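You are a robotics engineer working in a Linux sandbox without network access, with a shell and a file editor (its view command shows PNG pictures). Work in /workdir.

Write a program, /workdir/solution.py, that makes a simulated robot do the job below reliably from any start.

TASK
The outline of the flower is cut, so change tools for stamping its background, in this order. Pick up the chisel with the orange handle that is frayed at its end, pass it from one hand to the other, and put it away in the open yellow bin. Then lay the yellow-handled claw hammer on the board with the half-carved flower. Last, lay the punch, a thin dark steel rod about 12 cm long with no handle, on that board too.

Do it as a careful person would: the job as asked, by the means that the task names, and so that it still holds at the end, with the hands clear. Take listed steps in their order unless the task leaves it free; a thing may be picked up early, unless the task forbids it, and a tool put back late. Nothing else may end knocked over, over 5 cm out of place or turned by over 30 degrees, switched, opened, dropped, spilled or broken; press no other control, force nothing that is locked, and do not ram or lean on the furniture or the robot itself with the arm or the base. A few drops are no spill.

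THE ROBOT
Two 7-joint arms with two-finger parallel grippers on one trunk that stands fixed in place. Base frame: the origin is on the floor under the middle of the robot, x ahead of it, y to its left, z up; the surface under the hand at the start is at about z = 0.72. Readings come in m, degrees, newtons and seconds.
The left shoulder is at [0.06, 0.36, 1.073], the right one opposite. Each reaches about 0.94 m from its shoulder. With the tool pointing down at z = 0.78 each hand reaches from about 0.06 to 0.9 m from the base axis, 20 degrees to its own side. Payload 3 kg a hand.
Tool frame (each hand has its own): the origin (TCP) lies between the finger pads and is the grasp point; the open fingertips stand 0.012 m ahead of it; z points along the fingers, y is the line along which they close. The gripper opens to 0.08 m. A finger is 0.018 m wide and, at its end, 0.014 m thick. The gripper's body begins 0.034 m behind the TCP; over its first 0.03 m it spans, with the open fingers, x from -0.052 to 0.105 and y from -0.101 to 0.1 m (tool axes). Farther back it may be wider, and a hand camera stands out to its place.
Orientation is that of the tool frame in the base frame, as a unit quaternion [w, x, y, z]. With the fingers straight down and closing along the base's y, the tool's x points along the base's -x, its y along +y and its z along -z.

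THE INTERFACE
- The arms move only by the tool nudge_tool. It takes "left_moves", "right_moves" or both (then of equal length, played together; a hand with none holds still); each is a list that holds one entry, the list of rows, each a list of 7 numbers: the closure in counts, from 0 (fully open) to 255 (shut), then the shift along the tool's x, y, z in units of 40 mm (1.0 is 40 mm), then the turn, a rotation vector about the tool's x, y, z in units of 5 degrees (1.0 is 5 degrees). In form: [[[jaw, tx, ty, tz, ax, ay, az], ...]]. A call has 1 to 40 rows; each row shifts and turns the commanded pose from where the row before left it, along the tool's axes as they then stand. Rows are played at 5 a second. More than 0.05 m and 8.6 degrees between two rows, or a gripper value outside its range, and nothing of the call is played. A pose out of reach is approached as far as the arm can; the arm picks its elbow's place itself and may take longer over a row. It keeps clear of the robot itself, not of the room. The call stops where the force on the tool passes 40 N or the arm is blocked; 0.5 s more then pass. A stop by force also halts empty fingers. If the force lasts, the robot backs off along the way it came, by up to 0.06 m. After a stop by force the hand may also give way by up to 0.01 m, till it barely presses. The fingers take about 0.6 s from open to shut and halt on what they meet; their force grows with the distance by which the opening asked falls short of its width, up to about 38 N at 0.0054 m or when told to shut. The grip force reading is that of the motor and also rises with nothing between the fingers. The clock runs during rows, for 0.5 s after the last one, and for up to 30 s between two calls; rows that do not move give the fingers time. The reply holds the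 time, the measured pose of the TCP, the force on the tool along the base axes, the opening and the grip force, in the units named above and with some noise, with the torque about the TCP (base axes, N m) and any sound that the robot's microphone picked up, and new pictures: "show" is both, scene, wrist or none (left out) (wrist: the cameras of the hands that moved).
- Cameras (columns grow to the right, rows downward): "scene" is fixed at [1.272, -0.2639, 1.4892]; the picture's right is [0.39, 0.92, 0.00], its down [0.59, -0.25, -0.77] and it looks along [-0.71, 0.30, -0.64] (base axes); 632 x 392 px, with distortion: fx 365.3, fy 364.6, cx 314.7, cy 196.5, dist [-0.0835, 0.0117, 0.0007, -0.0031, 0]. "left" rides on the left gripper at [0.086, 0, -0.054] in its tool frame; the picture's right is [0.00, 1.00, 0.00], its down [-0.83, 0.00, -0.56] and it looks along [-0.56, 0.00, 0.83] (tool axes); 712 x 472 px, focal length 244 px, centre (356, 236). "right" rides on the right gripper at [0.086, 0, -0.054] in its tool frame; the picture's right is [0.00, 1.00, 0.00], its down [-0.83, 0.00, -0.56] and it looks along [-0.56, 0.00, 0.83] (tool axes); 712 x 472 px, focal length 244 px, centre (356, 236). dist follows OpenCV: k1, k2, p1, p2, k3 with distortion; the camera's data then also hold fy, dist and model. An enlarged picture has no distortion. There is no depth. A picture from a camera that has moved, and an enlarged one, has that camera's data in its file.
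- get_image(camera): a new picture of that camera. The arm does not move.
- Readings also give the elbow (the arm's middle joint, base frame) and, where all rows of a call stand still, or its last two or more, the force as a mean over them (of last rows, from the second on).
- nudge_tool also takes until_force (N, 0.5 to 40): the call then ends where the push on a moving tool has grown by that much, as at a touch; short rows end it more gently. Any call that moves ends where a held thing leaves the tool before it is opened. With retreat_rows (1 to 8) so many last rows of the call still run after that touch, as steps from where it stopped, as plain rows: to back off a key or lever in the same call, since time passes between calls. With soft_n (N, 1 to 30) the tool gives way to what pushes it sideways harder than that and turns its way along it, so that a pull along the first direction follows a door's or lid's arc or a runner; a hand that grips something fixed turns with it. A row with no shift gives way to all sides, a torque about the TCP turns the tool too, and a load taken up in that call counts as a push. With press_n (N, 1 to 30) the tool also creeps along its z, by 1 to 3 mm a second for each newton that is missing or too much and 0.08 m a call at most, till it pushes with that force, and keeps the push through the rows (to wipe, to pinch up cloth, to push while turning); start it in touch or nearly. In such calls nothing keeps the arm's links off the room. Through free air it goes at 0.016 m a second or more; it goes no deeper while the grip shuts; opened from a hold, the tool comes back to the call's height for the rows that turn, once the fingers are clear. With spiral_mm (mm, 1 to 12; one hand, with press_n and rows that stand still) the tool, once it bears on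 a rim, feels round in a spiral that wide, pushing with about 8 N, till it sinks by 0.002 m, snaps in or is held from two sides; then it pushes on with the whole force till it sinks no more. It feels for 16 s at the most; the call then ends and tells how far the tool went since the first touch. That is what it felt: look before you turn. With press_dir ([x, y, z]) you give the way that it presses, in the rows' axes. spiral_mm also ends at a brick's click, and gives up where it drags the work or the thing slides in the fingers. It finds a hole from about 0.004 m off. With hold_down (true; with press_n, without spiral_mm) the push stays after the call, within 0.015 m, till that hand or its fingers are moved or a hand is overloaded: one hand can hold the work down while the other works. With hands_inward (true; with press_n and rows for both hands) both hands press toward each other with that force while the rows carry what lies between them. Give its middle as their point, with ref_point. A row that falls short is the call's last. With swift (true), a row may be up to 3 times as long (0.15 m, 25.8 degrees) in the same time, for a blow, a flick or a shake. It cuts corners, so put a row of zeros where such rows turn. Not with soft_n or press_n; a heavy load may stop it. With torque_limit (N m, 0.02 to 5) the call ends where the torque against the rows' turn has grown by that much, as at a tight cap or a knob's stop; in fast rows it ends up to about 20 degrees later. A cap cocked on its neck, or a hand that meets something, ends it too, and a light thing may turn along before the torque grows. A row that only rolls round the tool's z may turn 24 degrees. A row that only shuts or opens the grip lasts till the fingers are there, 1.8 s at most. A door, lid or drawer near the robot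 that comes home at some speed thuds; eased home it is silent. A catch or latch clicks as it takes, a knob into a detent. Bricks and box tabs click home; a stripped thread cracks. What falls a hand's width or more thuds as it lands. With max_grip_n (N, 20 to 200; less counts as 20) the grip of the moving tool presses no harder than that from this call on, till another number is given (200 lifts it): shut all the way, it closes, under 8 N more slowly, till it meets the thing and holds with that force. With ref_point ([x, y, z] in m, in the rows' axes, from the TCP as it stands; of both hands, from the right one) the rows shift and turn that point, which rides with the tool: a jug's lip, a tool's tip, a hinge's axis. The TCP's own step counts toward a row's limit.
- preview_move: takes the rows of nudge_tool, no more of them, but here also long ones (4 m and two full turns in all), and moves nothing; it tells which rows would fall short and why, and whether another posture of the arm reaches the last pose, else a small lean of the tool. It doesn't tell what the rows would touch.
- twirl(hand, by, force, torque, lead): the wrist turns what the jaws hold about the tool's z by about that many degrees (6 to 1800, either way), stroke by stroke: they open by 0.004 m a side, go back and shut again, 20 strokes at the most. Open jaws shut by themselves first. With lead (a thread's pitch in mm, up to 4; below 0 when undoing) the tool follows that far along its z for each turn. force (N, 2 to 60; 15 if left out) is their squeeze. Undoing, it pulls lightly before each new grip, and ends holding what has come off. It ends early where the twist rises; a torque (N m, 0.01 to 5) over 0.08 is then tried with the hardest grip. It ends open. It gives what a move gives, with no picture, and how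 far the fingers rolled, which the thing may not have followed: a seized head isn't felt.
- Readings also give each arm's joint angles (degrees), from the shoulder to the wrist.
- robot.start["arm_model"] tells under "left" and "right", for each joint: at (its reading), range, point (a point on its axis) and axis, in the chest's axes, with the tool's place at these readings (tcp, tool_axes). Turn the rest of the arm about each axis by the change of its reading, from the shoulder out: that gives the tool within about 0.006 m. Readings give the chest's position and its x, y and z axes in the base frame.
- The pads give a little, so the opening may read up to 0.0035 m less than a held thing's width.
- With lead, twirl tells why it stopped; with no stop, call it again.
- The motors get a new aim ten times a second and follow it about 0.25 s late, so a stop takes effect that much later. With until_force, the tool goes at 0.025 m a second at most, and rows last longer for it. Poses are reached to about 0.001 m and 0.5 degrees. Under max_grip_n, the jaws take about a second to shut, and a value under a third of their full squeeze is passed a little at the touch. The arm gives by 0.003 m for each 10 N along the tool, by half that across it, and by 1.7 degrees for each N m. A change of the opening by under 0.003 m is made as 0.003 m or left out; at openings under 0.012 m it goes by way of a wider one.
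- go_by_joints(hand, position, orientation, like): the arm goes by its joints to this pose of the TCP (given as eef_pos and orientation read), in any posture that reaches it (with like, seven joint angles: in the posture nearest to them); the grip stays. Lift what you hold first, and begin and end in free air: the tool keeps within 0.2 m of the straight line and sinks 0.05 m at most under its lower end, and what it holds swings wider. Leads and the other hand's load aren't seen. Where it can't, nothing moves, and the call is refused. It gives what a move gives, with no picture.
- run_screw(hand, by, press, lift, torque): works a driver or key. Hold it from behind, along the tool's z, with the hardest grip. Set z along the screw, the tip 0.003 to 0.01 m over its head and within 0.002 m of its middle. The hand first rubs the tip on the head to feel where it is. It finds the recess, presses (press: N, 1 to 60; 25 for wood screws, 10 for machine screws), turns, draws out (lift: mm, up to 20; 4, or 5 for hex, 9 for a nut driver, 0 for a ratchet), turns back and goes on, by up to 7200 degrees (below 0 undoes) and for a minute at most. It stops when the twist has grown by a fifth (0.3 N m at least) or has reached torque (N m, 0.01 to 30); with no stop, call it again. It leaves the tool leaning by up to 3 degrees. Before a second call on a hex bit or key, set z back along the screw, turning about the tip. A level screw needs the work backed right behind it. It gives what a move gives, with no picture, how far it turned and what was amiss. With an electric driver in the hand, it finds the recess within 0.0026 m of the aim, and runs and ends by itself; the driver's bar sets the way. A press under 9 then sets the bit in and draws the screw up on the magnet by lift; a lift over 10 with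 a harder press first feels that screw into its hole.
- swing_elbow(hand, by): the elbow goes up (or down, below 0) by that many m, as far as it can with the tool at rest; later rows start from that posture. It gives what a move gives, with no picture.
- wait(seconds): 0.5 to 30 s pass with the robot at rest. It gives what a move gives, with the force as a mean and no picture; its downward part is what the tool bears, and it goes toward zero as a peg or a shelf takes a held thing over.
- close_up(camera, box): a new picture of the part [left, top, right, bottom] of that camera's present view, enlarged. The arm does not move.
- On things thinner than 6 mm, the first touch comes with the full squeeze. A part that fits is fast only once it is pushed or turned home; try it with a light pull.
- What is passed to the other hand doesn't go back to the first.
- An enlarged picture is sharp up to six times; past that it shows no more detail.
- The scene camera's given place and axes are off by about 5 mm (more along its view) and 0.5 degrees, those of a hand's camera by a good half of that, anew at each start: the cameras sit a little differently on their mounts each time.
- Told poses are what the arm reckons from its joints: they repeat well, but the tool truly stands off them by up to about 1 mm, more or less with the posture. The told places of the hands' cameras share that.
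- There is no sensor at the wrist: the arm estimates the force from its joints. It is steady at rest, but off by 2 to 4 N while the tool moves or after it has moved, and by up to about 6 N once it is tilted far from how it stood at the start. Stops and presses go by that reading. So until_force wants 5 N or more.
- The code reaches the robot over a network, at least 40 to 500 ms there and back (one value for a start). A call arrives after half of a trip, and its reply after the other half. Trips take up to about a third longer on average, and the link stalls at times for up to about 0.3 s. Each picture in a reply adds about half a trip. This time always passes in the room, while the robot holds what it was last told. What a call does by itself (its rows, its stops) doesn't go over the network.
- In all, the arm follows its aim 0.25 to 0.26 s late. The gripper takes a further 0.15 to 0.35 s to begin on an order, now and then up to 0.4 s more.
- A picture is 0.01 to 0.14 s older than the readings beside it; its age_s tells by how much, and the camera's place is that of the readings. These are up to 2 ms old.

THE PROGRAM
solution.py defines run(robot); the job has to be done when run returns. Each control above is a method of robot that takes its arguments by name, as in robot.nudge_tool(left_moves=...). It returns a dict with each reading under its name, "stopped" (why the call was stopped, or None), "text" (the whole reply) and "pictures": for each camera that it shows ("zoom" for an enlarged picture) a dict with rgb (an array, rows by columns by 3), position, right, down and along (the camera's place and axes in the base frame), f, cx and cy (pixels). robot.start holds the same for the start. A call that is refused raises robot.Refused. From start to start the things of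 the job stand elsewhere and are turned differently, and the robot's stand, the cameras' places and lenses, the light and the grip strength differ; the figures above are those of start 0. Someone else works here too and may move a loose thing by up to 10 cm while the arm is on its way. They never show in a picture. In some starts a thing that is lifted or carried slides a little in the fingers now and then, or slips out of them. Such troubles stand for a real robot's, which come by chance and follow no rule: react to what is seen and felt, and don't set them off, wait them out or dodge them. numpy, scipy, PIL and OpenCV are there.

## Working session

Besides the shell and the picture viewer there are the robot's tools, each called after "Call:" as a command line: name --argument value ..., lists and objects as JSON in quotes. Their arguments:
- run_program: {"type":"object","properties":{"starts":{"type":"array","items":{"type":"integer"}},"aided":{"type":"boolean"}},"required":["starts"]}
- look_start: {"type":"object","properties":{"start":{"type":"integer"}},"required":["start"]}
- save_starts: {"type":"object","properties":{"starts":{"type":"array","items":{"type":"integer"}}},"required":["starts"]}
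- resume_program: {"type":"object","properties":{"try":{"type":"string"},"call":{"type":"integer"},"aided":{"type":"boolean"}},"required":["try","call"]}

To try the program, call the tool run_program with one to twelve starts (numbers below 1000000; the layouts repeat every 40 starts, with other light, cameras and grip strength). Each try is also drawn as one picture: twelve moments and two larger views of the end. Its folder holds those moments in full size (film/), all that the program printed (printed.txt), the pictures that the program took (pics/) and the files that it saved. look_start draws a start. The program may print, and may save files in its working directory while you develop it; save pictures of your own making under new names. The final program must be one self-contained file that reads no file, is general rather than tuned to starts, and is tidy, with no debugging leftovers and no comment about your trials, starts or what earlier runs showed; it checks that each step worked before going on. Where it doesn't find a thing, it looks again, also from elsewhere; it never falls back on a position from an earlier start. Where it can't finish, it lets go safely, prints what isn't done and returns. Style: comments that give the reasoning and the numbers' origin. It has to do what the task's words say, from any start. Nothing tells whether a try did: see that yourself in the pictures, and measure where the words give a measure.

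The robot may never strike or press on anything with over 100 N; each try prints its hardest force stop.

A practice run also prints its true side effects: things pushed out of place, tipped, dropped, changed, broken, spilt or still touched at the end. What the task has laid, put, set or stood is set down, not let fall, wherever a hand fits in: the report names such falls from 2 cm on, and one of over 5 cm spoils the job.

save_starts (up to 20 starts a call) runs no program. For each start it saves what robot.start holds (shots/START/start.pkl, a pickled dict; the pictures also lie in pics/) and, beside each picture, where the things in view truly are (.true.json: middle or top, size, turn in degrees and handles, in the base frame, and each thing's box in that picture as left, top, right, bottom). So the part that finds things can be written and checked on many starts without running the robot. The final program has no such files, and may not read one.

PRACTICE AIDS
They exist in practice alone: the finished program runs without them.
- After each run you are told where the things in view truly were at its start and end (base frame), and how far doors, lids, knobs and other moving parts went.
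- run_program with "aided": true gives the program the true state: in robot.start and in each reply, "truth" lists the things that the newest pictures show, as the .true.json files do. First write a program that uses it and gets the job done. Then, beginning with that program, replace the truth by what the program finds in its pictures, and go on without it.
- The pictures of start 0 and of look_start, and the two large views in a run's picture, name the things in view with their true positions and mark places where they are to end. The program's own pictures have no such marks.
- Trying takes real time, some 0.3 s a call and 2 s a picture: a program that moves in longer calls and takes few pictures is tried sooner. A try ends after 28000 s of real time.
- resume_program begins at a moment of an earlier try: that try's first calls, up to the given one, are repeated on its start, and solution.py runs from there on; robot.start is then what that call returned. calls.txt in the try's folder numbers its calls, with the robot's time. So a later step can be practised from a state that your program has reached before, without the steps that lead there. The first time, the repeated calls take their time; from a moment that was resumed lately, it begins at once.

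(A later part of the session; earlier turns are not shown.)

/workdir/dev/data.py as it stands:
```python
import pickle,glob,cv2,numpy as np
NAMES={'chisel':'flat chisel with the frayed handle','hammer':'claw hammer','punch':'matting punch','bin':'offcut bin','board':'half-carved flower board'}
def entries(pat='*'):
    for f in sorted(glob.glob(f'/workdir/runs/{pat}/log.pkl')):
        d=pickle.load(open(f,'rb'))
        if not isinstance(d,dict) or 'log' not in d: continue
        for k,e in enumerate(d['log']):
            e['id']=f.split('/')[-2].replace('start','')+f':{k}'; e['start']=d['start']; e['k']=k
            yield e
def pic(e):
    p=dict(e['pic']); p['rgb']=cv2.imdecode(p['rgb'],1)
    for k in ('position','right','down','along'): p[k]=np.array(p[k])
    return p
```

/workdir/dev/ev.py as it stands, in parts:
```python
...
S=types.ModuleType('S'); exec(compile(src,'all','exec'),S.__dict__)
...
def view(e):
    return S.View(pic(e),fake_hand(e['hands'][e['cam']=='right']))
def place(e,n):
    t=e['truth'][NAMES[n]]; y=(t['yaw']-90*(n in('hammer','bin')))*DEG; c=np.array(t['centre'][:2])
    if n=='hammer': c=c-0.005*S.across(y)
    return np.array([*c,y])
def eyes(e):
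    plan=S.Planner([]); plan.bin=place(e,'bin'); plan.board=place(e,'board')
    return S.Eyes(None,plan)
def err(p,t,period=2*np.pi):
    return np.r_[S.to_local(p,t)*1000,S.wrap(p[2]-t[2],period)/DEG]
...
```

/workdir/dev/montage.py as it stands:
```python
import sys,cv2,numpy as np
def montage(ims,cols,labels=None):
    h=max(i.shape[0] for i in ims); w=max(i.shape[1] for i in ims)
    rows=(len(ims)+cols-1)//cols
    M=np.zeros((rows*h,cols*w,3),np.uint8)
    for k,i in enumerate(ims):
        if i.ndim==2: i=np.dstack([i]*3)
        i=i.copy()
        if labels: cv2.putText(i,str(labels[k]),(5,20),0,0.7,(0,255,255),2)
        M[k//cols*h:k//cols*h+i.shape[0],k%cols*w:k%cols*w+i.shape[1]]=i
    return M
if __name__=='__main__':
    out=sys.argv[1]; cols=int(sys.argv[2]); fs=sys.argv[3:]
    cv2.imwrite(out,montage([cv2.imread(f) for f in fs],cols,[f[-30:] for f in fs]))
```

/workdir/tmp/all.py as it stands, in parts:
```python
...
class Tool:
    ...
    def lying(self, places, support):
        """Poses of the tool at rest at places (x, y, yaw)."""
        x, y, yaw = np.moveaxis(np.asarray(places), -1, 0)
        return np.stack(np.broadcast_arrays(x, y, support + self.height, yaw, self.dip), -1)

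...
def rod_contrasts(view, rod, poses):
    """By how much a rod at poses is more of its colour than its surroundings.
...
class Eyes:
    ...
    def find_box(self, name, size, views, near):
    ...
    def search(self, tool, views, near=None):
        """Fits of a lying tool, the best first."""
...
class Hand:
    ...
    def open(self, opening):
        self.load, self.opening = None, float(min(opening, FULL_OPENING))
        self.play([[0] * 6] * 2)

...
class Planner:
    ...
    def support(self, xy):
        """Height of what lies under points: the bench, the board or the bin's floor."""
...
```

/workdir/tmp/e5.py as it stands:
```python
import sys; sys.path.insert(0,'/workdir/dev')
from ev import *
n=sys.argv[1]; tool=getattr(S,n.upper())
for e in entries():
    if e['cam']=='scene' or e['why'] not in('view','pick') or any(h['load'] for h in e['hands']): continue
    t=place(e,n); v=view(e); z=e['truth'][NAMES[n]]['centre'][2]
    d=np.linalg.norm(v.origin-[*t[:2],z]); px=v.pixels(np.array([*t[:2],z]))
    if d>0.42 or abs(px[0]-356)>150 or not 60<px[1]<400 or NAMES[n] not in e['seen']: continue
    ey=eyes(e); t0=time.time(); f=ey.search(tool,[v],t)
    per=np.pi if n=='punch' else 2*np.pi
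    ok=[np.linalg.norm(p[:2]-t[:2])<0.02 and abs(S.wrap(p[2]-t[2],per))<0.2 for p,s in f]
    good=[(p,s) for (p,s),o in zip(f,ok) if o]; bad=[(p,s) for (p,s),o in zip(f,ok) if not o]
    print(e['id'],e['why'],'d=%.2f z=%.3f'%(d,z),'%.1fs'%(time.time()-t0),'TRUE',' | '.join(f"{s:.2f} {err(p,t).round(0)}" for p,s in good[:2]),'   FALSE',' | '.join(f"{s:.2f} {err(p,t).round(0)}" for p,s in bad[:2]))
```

```bash
cd /workdir && cat > tmp/e6.py <<'E'
import sys; sys.path.insert(0,'/workdir/dev')
from ev import *
tool=S.PUNCH;n='punch'
T=[];F=[]
for e in entries():
    if e['cam']=='scene' or e['why'] not in('view','pick','survey') or any(h['load'] for h in e['hands']): continue
    t=place(e,n); v=view(e); ey=eyes(e)
    f=ey.search(tool,[v],None)
    for p,s in f:
        pose=tool.lying(p,ey.plan.support(p[None])[0])
        c=S.rod_contrasts(v,tool.key,pose[None])[0]; c=np.sign(c)*np.sqrt(abs(c))
        parts=[x.mean() for x in (c[:4],c[4:7],c[7:-4],c[-4:-2],c[-2:])]
        d=np.linalg.norm(v.origin-pose[:3]); er=err(p,t,np.pi)
        if abs(er[1])<15 and abs(er[2])<10 and abs(er[0])<80:
            if abs(er[0])<10: T.append((e['id'],d,s,np.min(parts),np.array(parts)))
        else: F.append((e['id'],d,s,np.min(parts),np.array(parts),p))
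import pickle; pickle.dump((T,F),open('tmp/tf.pkl','wb'))
best={}
for x in T:
    if x[0] not in best or x[2]>best[x[0]][2]: best[x[0]]=x
print('TRUE near'); 
for x in sorted([x for x in best.values() if x[1]<0.36],key=lambda x:np.nan_to_num(x[3]))[:22]: print(x[0],'%.2f s=%.2f min=%.2f'%x[1:4],x[4])
print('FALSE near')
for x in sorted([x for x in F if x[1]<0.36],key=lambda x:-np.nan_to_num(x[3]))[:15]: print(x[0],'%.2f s=%.2f min=%.2f'%x[1:4],x[4],x[5])
print('FALSE by s')
for x in sorted([x for x in F if x[1]<0.36],key=lambda x:-x[2])[:10]: print(x[0],'%.2f s=%.2f min=%.2f'%x[1:4],x[4],x[5])
print('FALSE far')
for x in sorted([x for x in F if x[1]>=0.36],key=lambda x:-np.nan_to_num(x[3]))[:10]: print(x[0],'%.2f s=%.2f min=%.2f'%x[1:4],x[4],x[5])
E
python3 tmp/e6.py > tmp/o1.txt & python3 tmp/e5.py hammer | cut -c1-120 > tmp/o2.txt; wait; cat tmp/o1.txt; awk 'NR%2' tmp/o2.txt
```

```text
TRUE near
014_13:21 0.17 s=0.50 min=-0.19 [ 0.21  0.68  0.78 -0.19  0.9 ]
006_2:27 0.30 s=0.56 min=-0.00 [ 0.67  0.76  0.6   0.51 -0.  ]
014_12:26 0.15 s=0.77 min=nan [0.68 0.81  nan 0.87  nan]
014_4:26 0.31 s=0.61 min=nan [ nan 0.77 0.7   nan 0.64]
014_7:37 0.20 s=0.70 min=nan [ nan 0.65 0.72  nan 0.87]
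015_12:22 0.15 s=0.78 min=nan [0.69 0.82 0.81 0.79  nan]
014_13:26 0.31 s=0.56 min=0.01 [0.71 0.85 0.59 0.32 0.01]
006_2:19 0.24 s=0.74 min=0.44 [0.83 0.79 0.71 0.87 0.44]
006_1:20 0.19 s=0.67 min=0.46 [0.67 0.71 0.65 0.83 0.46]
014_4:20 0.25 s=0.60 min=0.47 [0.68 0.67 0.47 0.65 0.57]
006_2:22 0.25 s=0.73 min=0.47 [0.8  0.79 0.72 0.78 0.47]
006_2:23 0.18 s=0.75 min=0.48 [0.79 0.78 0.77 0.48 0.88]
014_4:21 0.18 s=0.62 min=0.50 [0.73 0.65 0.5  0.5  0.67]
014_13:20 0.25 s=0.59 min=0.51 [0.61 0.63 0.51 0.59 0.68]
015_3:27 0.18 s=0.66 min=0.51 [0.72 0.68 0.51 0.77 0.67]
006_1:27 0.18 s=0.79 min=0.52 [0.71 0.88 0.91 0.52 0.83]
006_1:23 0.19 s=0.67 min=0.52 [0.72 0.68 0.63 0.8  0.52]
006_1:22 0.25 s=0.68 min=0.53 [0.76 0.62 0.62 0.84 0.53]
014_3:23 0.19 s=0.73 min=0.54 [0.72 0.71 0.75 0.54 0.93]
014_10:24 0.18 s=0.75 min=0.54 [0.75 0.8  0.8  0.8  0.54]
015_3:26 0.26 s=0.69 min=0.54 [0.6  0.7  0.76 0.54 0.86]
006_1:19 0.25 s=0.69 min=0.55 [0.75 0.67 0.65 0.86 0.55]
FALSE near
014_12:19 0.17 s=0.63 min=0.55 [0.55 0.6  0.73 0.64 0.61] [ 0.69  0.01 -0.  ]
014_12:19 0.17 s=0.67 min=0.45 [0.9  0.45 0.57 0.46 0.96] [0.69 0.01 3.17]
014_7:27 0.23 s=0.67 min=0.44 [0.54 0.84 0.8  0.44 0.63] [ 0.63 -0.03  3.65]
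014_7:31 0.23 s=0.64 min=0.44 [0.44 0.83 0.7  0.74 0.51] [ 0.63 -0.03  3.68]
014_7:29 0.22 s=0.68 min=0.41 [0.86 0.78 0.41 0.52 0.85] [ 0.63 -0.04  0.5 ]
014_7:31 0.22 s=0.67 min=0.41 [0.9  0.8  0.41 0.44 0.79] [ 0.63 -0.03  0.51]
014_7:27 0.23 s=0.70 min=0.41 [0.92 0.87 0.41 0.49 0.83] [ 0.63 -0.04  0.49]
014_7:34 0.36 s=0.63 min=0.38 [0.38 0.73 0.81 0.51 0.76] [ 0.63 -0.03  3.65]
014_7:33 0.22 s=0.64 min=0.33 [0.33 0.86 0.74 0.87 0.5 ] [ 0.63 -0.04  3.64]
014_7:29 0.22 s=0.63 min=0.33 [0.33 0.76 0.83 0.43 0.83] [ 0.63 -0.03  3.63]
006_1:20 0.24 s=0.40 min=0.30 [0.3  0.31 0.32 0.45 0.8 ] [0.87 0.11 3.15]
014_10:17 0.19 s=0.34 min=0.29 [0.29 0.31 0.35 0.49 0.32] [0.83 0.01 3.36]
015_3:6 0.19 s=0.39 min=0.29 [0.4  0.29 0.33 0.47 0.6 ] [ 0.7  -0.5   3.05]
006_0:14 0.30 s=0.44 min=0.29 [0.38 0.29 0.37 0.68 0.7 ] [0.59 0.23 2.96]
006_1:23 0.23 s=0.40 min=0.28 [0.39 0.36 0.28 0.73 0.41] [0.87 0.11 0.  ]
FALSE by s
014_7:27 0.23 s=0.70 min=0.41 [0.92 0.87 0.41 0.49 0.83] [ 0.63 -0.04  0.49]
014_7:29 0.22 s=0.68 min=0.41 [0.86 0.78 0.41 0.52 0.85] [ 0.63 -0.04  0.5 ]
014_7:31 0.22 s=0.67 min=0.41 [0.9  0.8  0.41 0.44 0.79] [ 0.63 -0.03  0.51]
014_12:19 0.17 s=0.67 min=0.45 [0.9  0.45 0.57 0.46 0.96] [0.69 0.01 3.17]
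014_7:27 0.23 s=0.67 min=0.44 [0.54 0.84 0.8  0.44 0.63] [ 0.63 -0.03  3.65]
015_3:3 0.26 s=0.64 min=nan [0.22 0.86 0.79  nan 0.87] [ 0.71 -0.24  4.9 ]
014_7:33 0.22 s=0.64 min=0.33 [0.33 0.86 0.74 0.87 0.5 ] [ 0.63 -0.04  3.64]
015_3:3 0.26 s=0.64 min=nan [0.81 0.86 0.2  0.84  nan] [ 0.71 -0.24  1.76]
014_7:31 0.23 s=0.64 min=0.44 [0.44 0.83 0.7  0.74 0.51] [ 0.63 -0.03  3.68]
015_10:3 0.26 s=0.63 min=nan [0.72 0.82  nan 0.67  nan] [ 0.76 -0.24  1.77]
FALSE far
006_2:0 0.80 s=0.70 min=0.63 [0.71 0.63 0.68 0.89 0.68] [ 0.68 -0.3   4.89]
006_2:0 0.79 s=0.73 min=0.58 [0.58 0.64 0.8  0.96 0.77] [ 0.68 -0.29  1.78]
014_7:0 0.82 s=0.67 min=0.57 [0.74 0.57 0.6  0.79 0.67] [ 0.67 -0.34  4.91]
014_12:0 0.79 s=0.65 min=0.56 [0.67 0.6  0.61 0.82 0.56] [ 0.66 -0.29  4.9 ]
015_12:0 0.79 s=0.65 min=0.56 [0.67 0.6  0.61 0.82 0.56] [ 0.66 -0.29  4.9 ]
014_7:0 0.82 s=0.70 min=0.55 [0.55 0.72 0.73 0.95 0.63] [ 0.67 -0.33  1.79]
015_12:0 0.78 s=0.65 min=0.55 [0.58 0.57 0.68 0.92 0.55] [ 0.66 -0.28  1.77]
014_12:0 0.78 s=0.65 min=0.55 [0.58 0.57 0.68 0.92 0.55] [ 0.66 -0.28  1.77]
006_2:14 0.37 s=0.64 min=0.54 [0.68 0.54 0.58 0.64 0.81] [0.8  0.29 0.34]
014_13:0 0.80 s=0.59 min=0.52 [0.53 0.52 0.64 0.6  0.69] [ 0.72 -0.29  1.74]
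006_0:13 view d=0.31 z=0.734 1.1s TRUE 0.85 [ 2.  0. -1.]    FALSE 0.48 [-34.   1.  -1.] | 0.44 [ -59.    0. -180.]
006_0:18 view d=0.29 z=0.752 1.7s TRUE 0.71 [-2.  0. -0.]    FALSE 0.35 [ -62.   -0. -180.] | 0.32 [47.  0. -1.]
006_1:13 view d=0.30 z=0.734 1.2s TRUE 0.78 [ 2. -4. -0.]    FALSE 0.49 [-57.  -3. 178.] | 0.42 [-42.  -4.  -0.]
006_1:18 view d=0.29 z=0.752 1.7s TRUE 0.73 [ 3. -3. -0.]    FALSE 0.37 [ -57.   -4. -179.] | 0.34 [-40.  -3.  -1.]
006_2:13 view d=0.31 z=0.734 1.6s TRUE 0.65 [-5.  3. -1.]    FALSE 0.38 [44.  2. -1.] | 0.36 [ -58.    4. -179.]
006_2:18 view d=0.29 z=0.752 1.6s TRUE 0.53 [ 7. -0.  0.]    FALSE 0.39 [-50.   1. 179.] | 0.30 [  2.   1. 179.]
014_10:16 view d=0.31 z=0.734 1.9s TRUE 0.73 [-2. -1.  0.]    FALSE 0.37 [ -59.   -2. -179.] | 0.36 [49. -2.  1.]
014_10:22 view d=0.29 z=0.752 2.0s TRUE 0.64 [ 2.  0. -0.]    FALSE 0.36 [-56.   0. 180.] | 0.35 [-67.   1. 180.]
014_10:29 pick d=0.31 z=0.752 1.8s TRUE     FALSE 0.20 [91. 64.  1.] | 0.19 [177. -68. -95.]
014_12:24 view d=0.29 z=0.752 1.4s TRUE 0.65 [ 2. -3. -0.]    FALSE 0.42 [-59.  -2. 179.] | 0.32 [-58.  -4.   1.]
014_13:13 view d=0.31 z=0.734 1.5s TRUE 0.82 [ 4. -1. -1.]    FALSE 0.46 [33. -1. -1.] | 0.46 [-55.   1. 179.]
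014_13:19 view d=0.29 z=0.752 1.7s TRUE 0.74 [-2.  1. -0.]    FALSE 0.38 [ -61.    1. -180.] | 0.34 [46.  2. -0.]
014_3:15 view d=0.31 z=0.734 1.7s TRUE 0.78 [-3.  2. -0.]    FALSE 0.49 [ -60.    2. -179.] | 0.40 [-43.   1.  -0.]
014_3:21 view d=0.29 z=0.752 1.4s TRUE 0.66 [-4.  4. -0.]    FALSE 0.35 [-61.   4. 180.] | 0.33 [ -3.   4. 180.]
014_4:13 view d=0.31 z=0.734 1.5s TRUE 0.65 [ 1. -4. -1.]    FALSE 0.45 [-58.  -4. 180.] | 0.34 [-54.  -4.  -1.]
014_4:19 view d=0.29 z=0.752 1.5s TRUE 0.55 [-3. -2. -1.]    FALSE 0.34 [-60.  -1. 180.] | 0.25 [-43.  -2.  -0.]
014_7:25 pick d=0.15 z=0.734 1.1s TRUE 0.40 [-6. -2.  6.]    FALSE 0.33 [ -66.  -10. -172.] | 0.32 [ -35.   -6. -171.]
014_7:27 pick d=0.15 z=0.734 1.6s TRUE 0.56 [2. 1. 0.]    FALSE 0.41 [-61.   3. 178.] | 0.36 [  -6.    0. -178.]
014_7:29 pick d=0.15 z=0.734 1.8s TRUE 0.56 [ 2.  0. -1.]    FALSE 0.43 [-69.   3. 178.] | 0.33 [-113.    5.  177.]
014_7:31 pick d=0.15 z=0.734 1.8s TRUE 0.57 [ 1.  0. -1.]    FALSE 0.45 [-66.   3. 178.] | 0.34 [-110.    5.  177.]
014_7:33 pick d=0.15 z=0.734 1.8s TRUE 0.59 [ 1.  0. -0.]    FALSE 0.47 [-66.   3. 178.] | 0.35 [  -6.   -0. -178.]
014_7:35 pick d=0.15 z=0.734 1.8s TRUE 0.57 [ 3.  0. -1.]    FALSE 0.45 [-66.   3. 178.] | 0.32 [-114.    3.  177.]
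015_0:15 pick d=0.15 z=0.734 1.4s TRUE 0.54 [-6. -1. -0.]    FALSE 0.36 [ -63.   -2. -177.] | 0.31 [ -27.   -2. -177.]
015_0:27 view d=0.29 z=0.752 1.3s TRUE 0.72 [-2.  0.  0.]    FALSE 0.41 [-47.   0.  -0.] | 0.40 [47.  0. -0.]
015_10:15 pick d=0.18 z=0.734 1.6s TRUE 0.61 [-3.  1.  0.]    FALSE 0.41 [ -65.    0. -180.] | 0.40 [  -6.    0. -178.]
015_10:27 view d=0.30 z=0.752 1.8s TRUE 0.67 [2. 0. 0.]    FALSE 0.31 [48.  1.  0.] | 0.31 [ -58.    0. -180.]
015_12:15 pick d=0.15 z=0.734 1.6s TRUE 0.59 [-1.  3.  1.]    FALSE 0.39 [ -74.    2. -179.] | 0.35 [ -29.   -1. -178.]
015_12:27 view d=0.29 z=0.752 1.2s TRUE 0.76 [-0.  1. -1.]    FALSE 0.36 [-45.   3.  -1.] | 0.35 [-58.   2. 180.]
015_3:18 pick d=0.22 z=0.734 1.6s TRUE 0.62 [10. -4.  0.]    FALSE 0.46 [-44.  -4. 179.] | 0.40 [41. -3. -0.]
015_3:32 view d=0.29 z=0.752 1.6s TRUE 0.76 [ 6. -4.  0.]    FALSE 0.46 [-29.  -4.   0.] | 0.44 [-53.  -3. 178.]
```

```bash
cd /workdir && cat > tmp/e7.py <<'E'
import sys; sys.path.insert(0,'/workdir/dev')
from ev import *
from montage import montage
ims=[];lab=[]
for e in entries('01[45]*'):
    if e['cam']=='scene': continue
    hp=e['hands'][e['cam']=='right']['pose']
    for n,size,why in (('bin',(S.BIN_LENGTH,S.BIN_WIDTH,S.BIN_RIM),'put_in_bin'),('board',(S.BOARD_LENGTH,S.BOARD_WIDTH,S.BOARD_TOP),'lay')):
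        b=place(e,n)
        if (e['why']==why and (n=='board' or hp[2]>1.0)) or (e['why']=='view' and np.linalg.norm(hp[:2]-b[:2])<0.1 and e['id'][:3]=='015'):
            v=view(e); f=eyes(e).find_box(n,size,[v],b+[0.003,0.002,0.02])
            print(e['id'],e['why'],n,e['hands'][e['cam']=='right']['load'],' | '.join(f"{s:.2f} {err(p,b,2*np.pi if n=='bin' else np.pi).round(0)}" for p,s in f[:3]))
            if e['id'].split(':')[0] in('015_3','015_0') and e['why']!='view': ims.append(pic(e)['rgb'][:,:,::-1]); lab.append(e['id'])
cv2.imwrite('tmp/a.png',montage(ims,2,lab))
E
python3 tmp/e7.py
```

```text
014_10:20 lay board hammer 0.21 [-287.  -35.   60.] | 0.20 [-291.  -49.   67.] | 0.16 [-264.   52.  -24.]
014_10:27 lay board punch 0.71 [ 4. -1. -2.] | 0.71 [ 3. -1. -2.] | 0.67 [93. -4.  0.]
014_10:32 lay board punch 0.65 [ 9. -3.  0.] | 0.65 [ 2. -2. -0.] | 0.65 [110.  -2.   0.]
014_10:33 lay board punch 0.63 [17. -1.  0.] | 0.63 [106.  -1.   1.] | 0.63 [-4. -1.  0.]
014_10:34 lay board punch 0.65 [105.  -2.  -2.] | 0.65 [85. -2. -2.] | 0.65 [110.  -4.  -3.]
014_12:22 lay board hammer 0.56 [-5.  1. -1.] | 0.56 [-6.  1. -1.] | 0.55 [-6.  3. -0.]
014_12:29 lay board punch 0.57 [-137.    1.    0.] | 0.56 [-73.   2.  -2.] | 0.56 [-66.   2.  -2.]
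014_12:30 lay board punch 0.54 [-74.  37.  -1.] | 0.54 [-74.  39.  -3.] | 0.53 [-67.  48. -16.]
014_12:31 lay board punch 0.55 [-83.  35.  -1.] | 0.55 [-83.  35.  -1.] | 0.55 [-81.  35.  -0.]
014_13:17 lay board hammer 0.50 [-1.  8. -4.] | 0.50 [-1.  8. -4.] | 0.45 [134.  -3.  -0.]
014_13:24 lay board punch 0.66 [-10.   3.   1.] | 0.66 [4. 2. 0.] | 0.66 [-89.   2.   0.]
014_3:19 lay board hammer 0.10 [-215.   57.  -72.] | 0.10 [-214.   65.  -74.] | 0.08 [-198.  -71.   78.]
014_3:26 lay board punch 0.69 [-28.   2.  -1.] | 0.69 [37.  0.  0.] | 0.67 [-20.   5.  -3.]
014_4:17 lay board hammer 0.49 [-44.   5.  -2.] | 0.49 [-43.   5.  -2.] | 0.49 [-43.   4.  -1.]
014_4:24 lay board punch 0.61 [-0. -1. -2.] | 0.61 [-0. -1. -3.] | 0.61 [-0. -1. -3.]
014_7:40 lay board punch 0.94 [-6. -1. -0.] | 0.94 [-6. -1. -0.] | 0.93 [-5. -3. -2.]
015_0:9 put_in_bin bin chisel 0.82 [-4.  0.  0.] | 0.82 [-4.  0.  0.] | 0.81 [-4.  2.  0.]
015_0:13 view bin None 0.88 [0. 0. 0.] | 0.88 [1. 0. 0.] | 0.86 [ 3. -2.  1.]
015_0:18 lay board hammer 0.50 [-10.  -0.  -1.] | 0.50 [-8.  0. -1.] | 0.49 [-10.  -0.  -2.]
015_0:20 view board None 0.74 [-4.  1. -1.] | 0.74 [-4.  1. -1.] | 0.74 [-2.  1. -1.]
015_0:25 lay board punch 0.67 [-62.   1.  -2.] | 0.67 [-137.    0.   -1.] | 0.67 [ 2. -1. -2.]
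015_0:27 view board None 0.70 [-6.  1. -1.] | 0.70 [-5.  0. -1.] | 0.70 [-6. -1. -2.]
015_10:9 put_in_bin bin chisel 0.84 [-0. -3.  1.] | 0.84 [-1. -3.  1.] | 0.83 [-2. -3.  1.]
015_10:13 view bin None 0.89 [ 4. -3.  1.] | 0.89 [ 4. -3.  1.] | 0.89 [ 4. -3.  0.]
015_10:18 lay board hammer 0.07 [-267.   37.  -15.] | 0.06 [-276.  -53.   20.] | 0.05 [-233.  -65.   41.]
015_10:20 view board None 0.74 [ 0. -0. -1.] | 0.74 [ 0. -0. -1.] | 0.73 [ 2.  0. -2.]
015_10:25 lay board punch 0.70 [ 3. -4. -2.] | 0.70 [ 3. -4. -1.] | 0.70 [ 5. -4. -2.]
015_10:27 view board None 0.73 [49. -1. -1.] | 0.72 [20. -1. -1.] | 0.72 [49. -1.  0.]
015_12:9 put_in_bin bin chisel 0.80 [-5.  3. -1.] | 0.80 [-5.  3. -1.] | 0.80 [-4.  3. -1.]
015_12:13 view bin None 0.88 [ 0.  1. -1.] | 0.88 [ 1.  1. -1.] | 0.87 [ 1.  2. -1.]
015_12:18 lay board hammer 0.03 [267.  38.  75.] | 0.03 [253.   7.  76.] | 0.03 [246. -15.  82.]
015_12:20 view board None 0.76 [-5. -0. -2.] | 0.76 [-5. -1. -2.] | 0.76 [-6. -1. -2.]
015_12:25 lay board punch 0.57 [-62.   2.  -3.] | 0.57 [-55.  33.   0.] | 0.56 [-59.  32.   1.]
015_12:27 view board None 0.75 [-6. -0. -1.] | 0.75 [-7. -1. -1.] | 0.75 [-6. -1. -2.]
015_3:12 put_in_bin bin chisel 0.81 [-7.  4.  0.] | 0.81 [-7.  3.  0.] | 0.81 [-5.  4. -0.]
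015_3:16 view bin None 0.88 [0. 4. 0.] | 0.88 [1. 4. 0.] | 0.88 [-0.  3. -0.]
015_3:21 lay board hammer 0.79 [272.  22.  12.] | 0.69 [79.  1. -0.] | 0.68 [81. -1.  2.]
015_3:23 view board None 0.71 [-6.  5. -2.] | 0.71 [-6.  5. -2.] | 0.63 [-54.   5.  -2.]
015_3:30 lay board punch 0.71 [75.  1. -0.] | 0.71 [17.  2. -0.] | 0.70 [77. -1. -3.]
015_3:32 view board None 0.71 [ 0.  3. -1.] | 0.71 [-12.   3.   0.] | 0.71 [ 2.  4. -1.]
```

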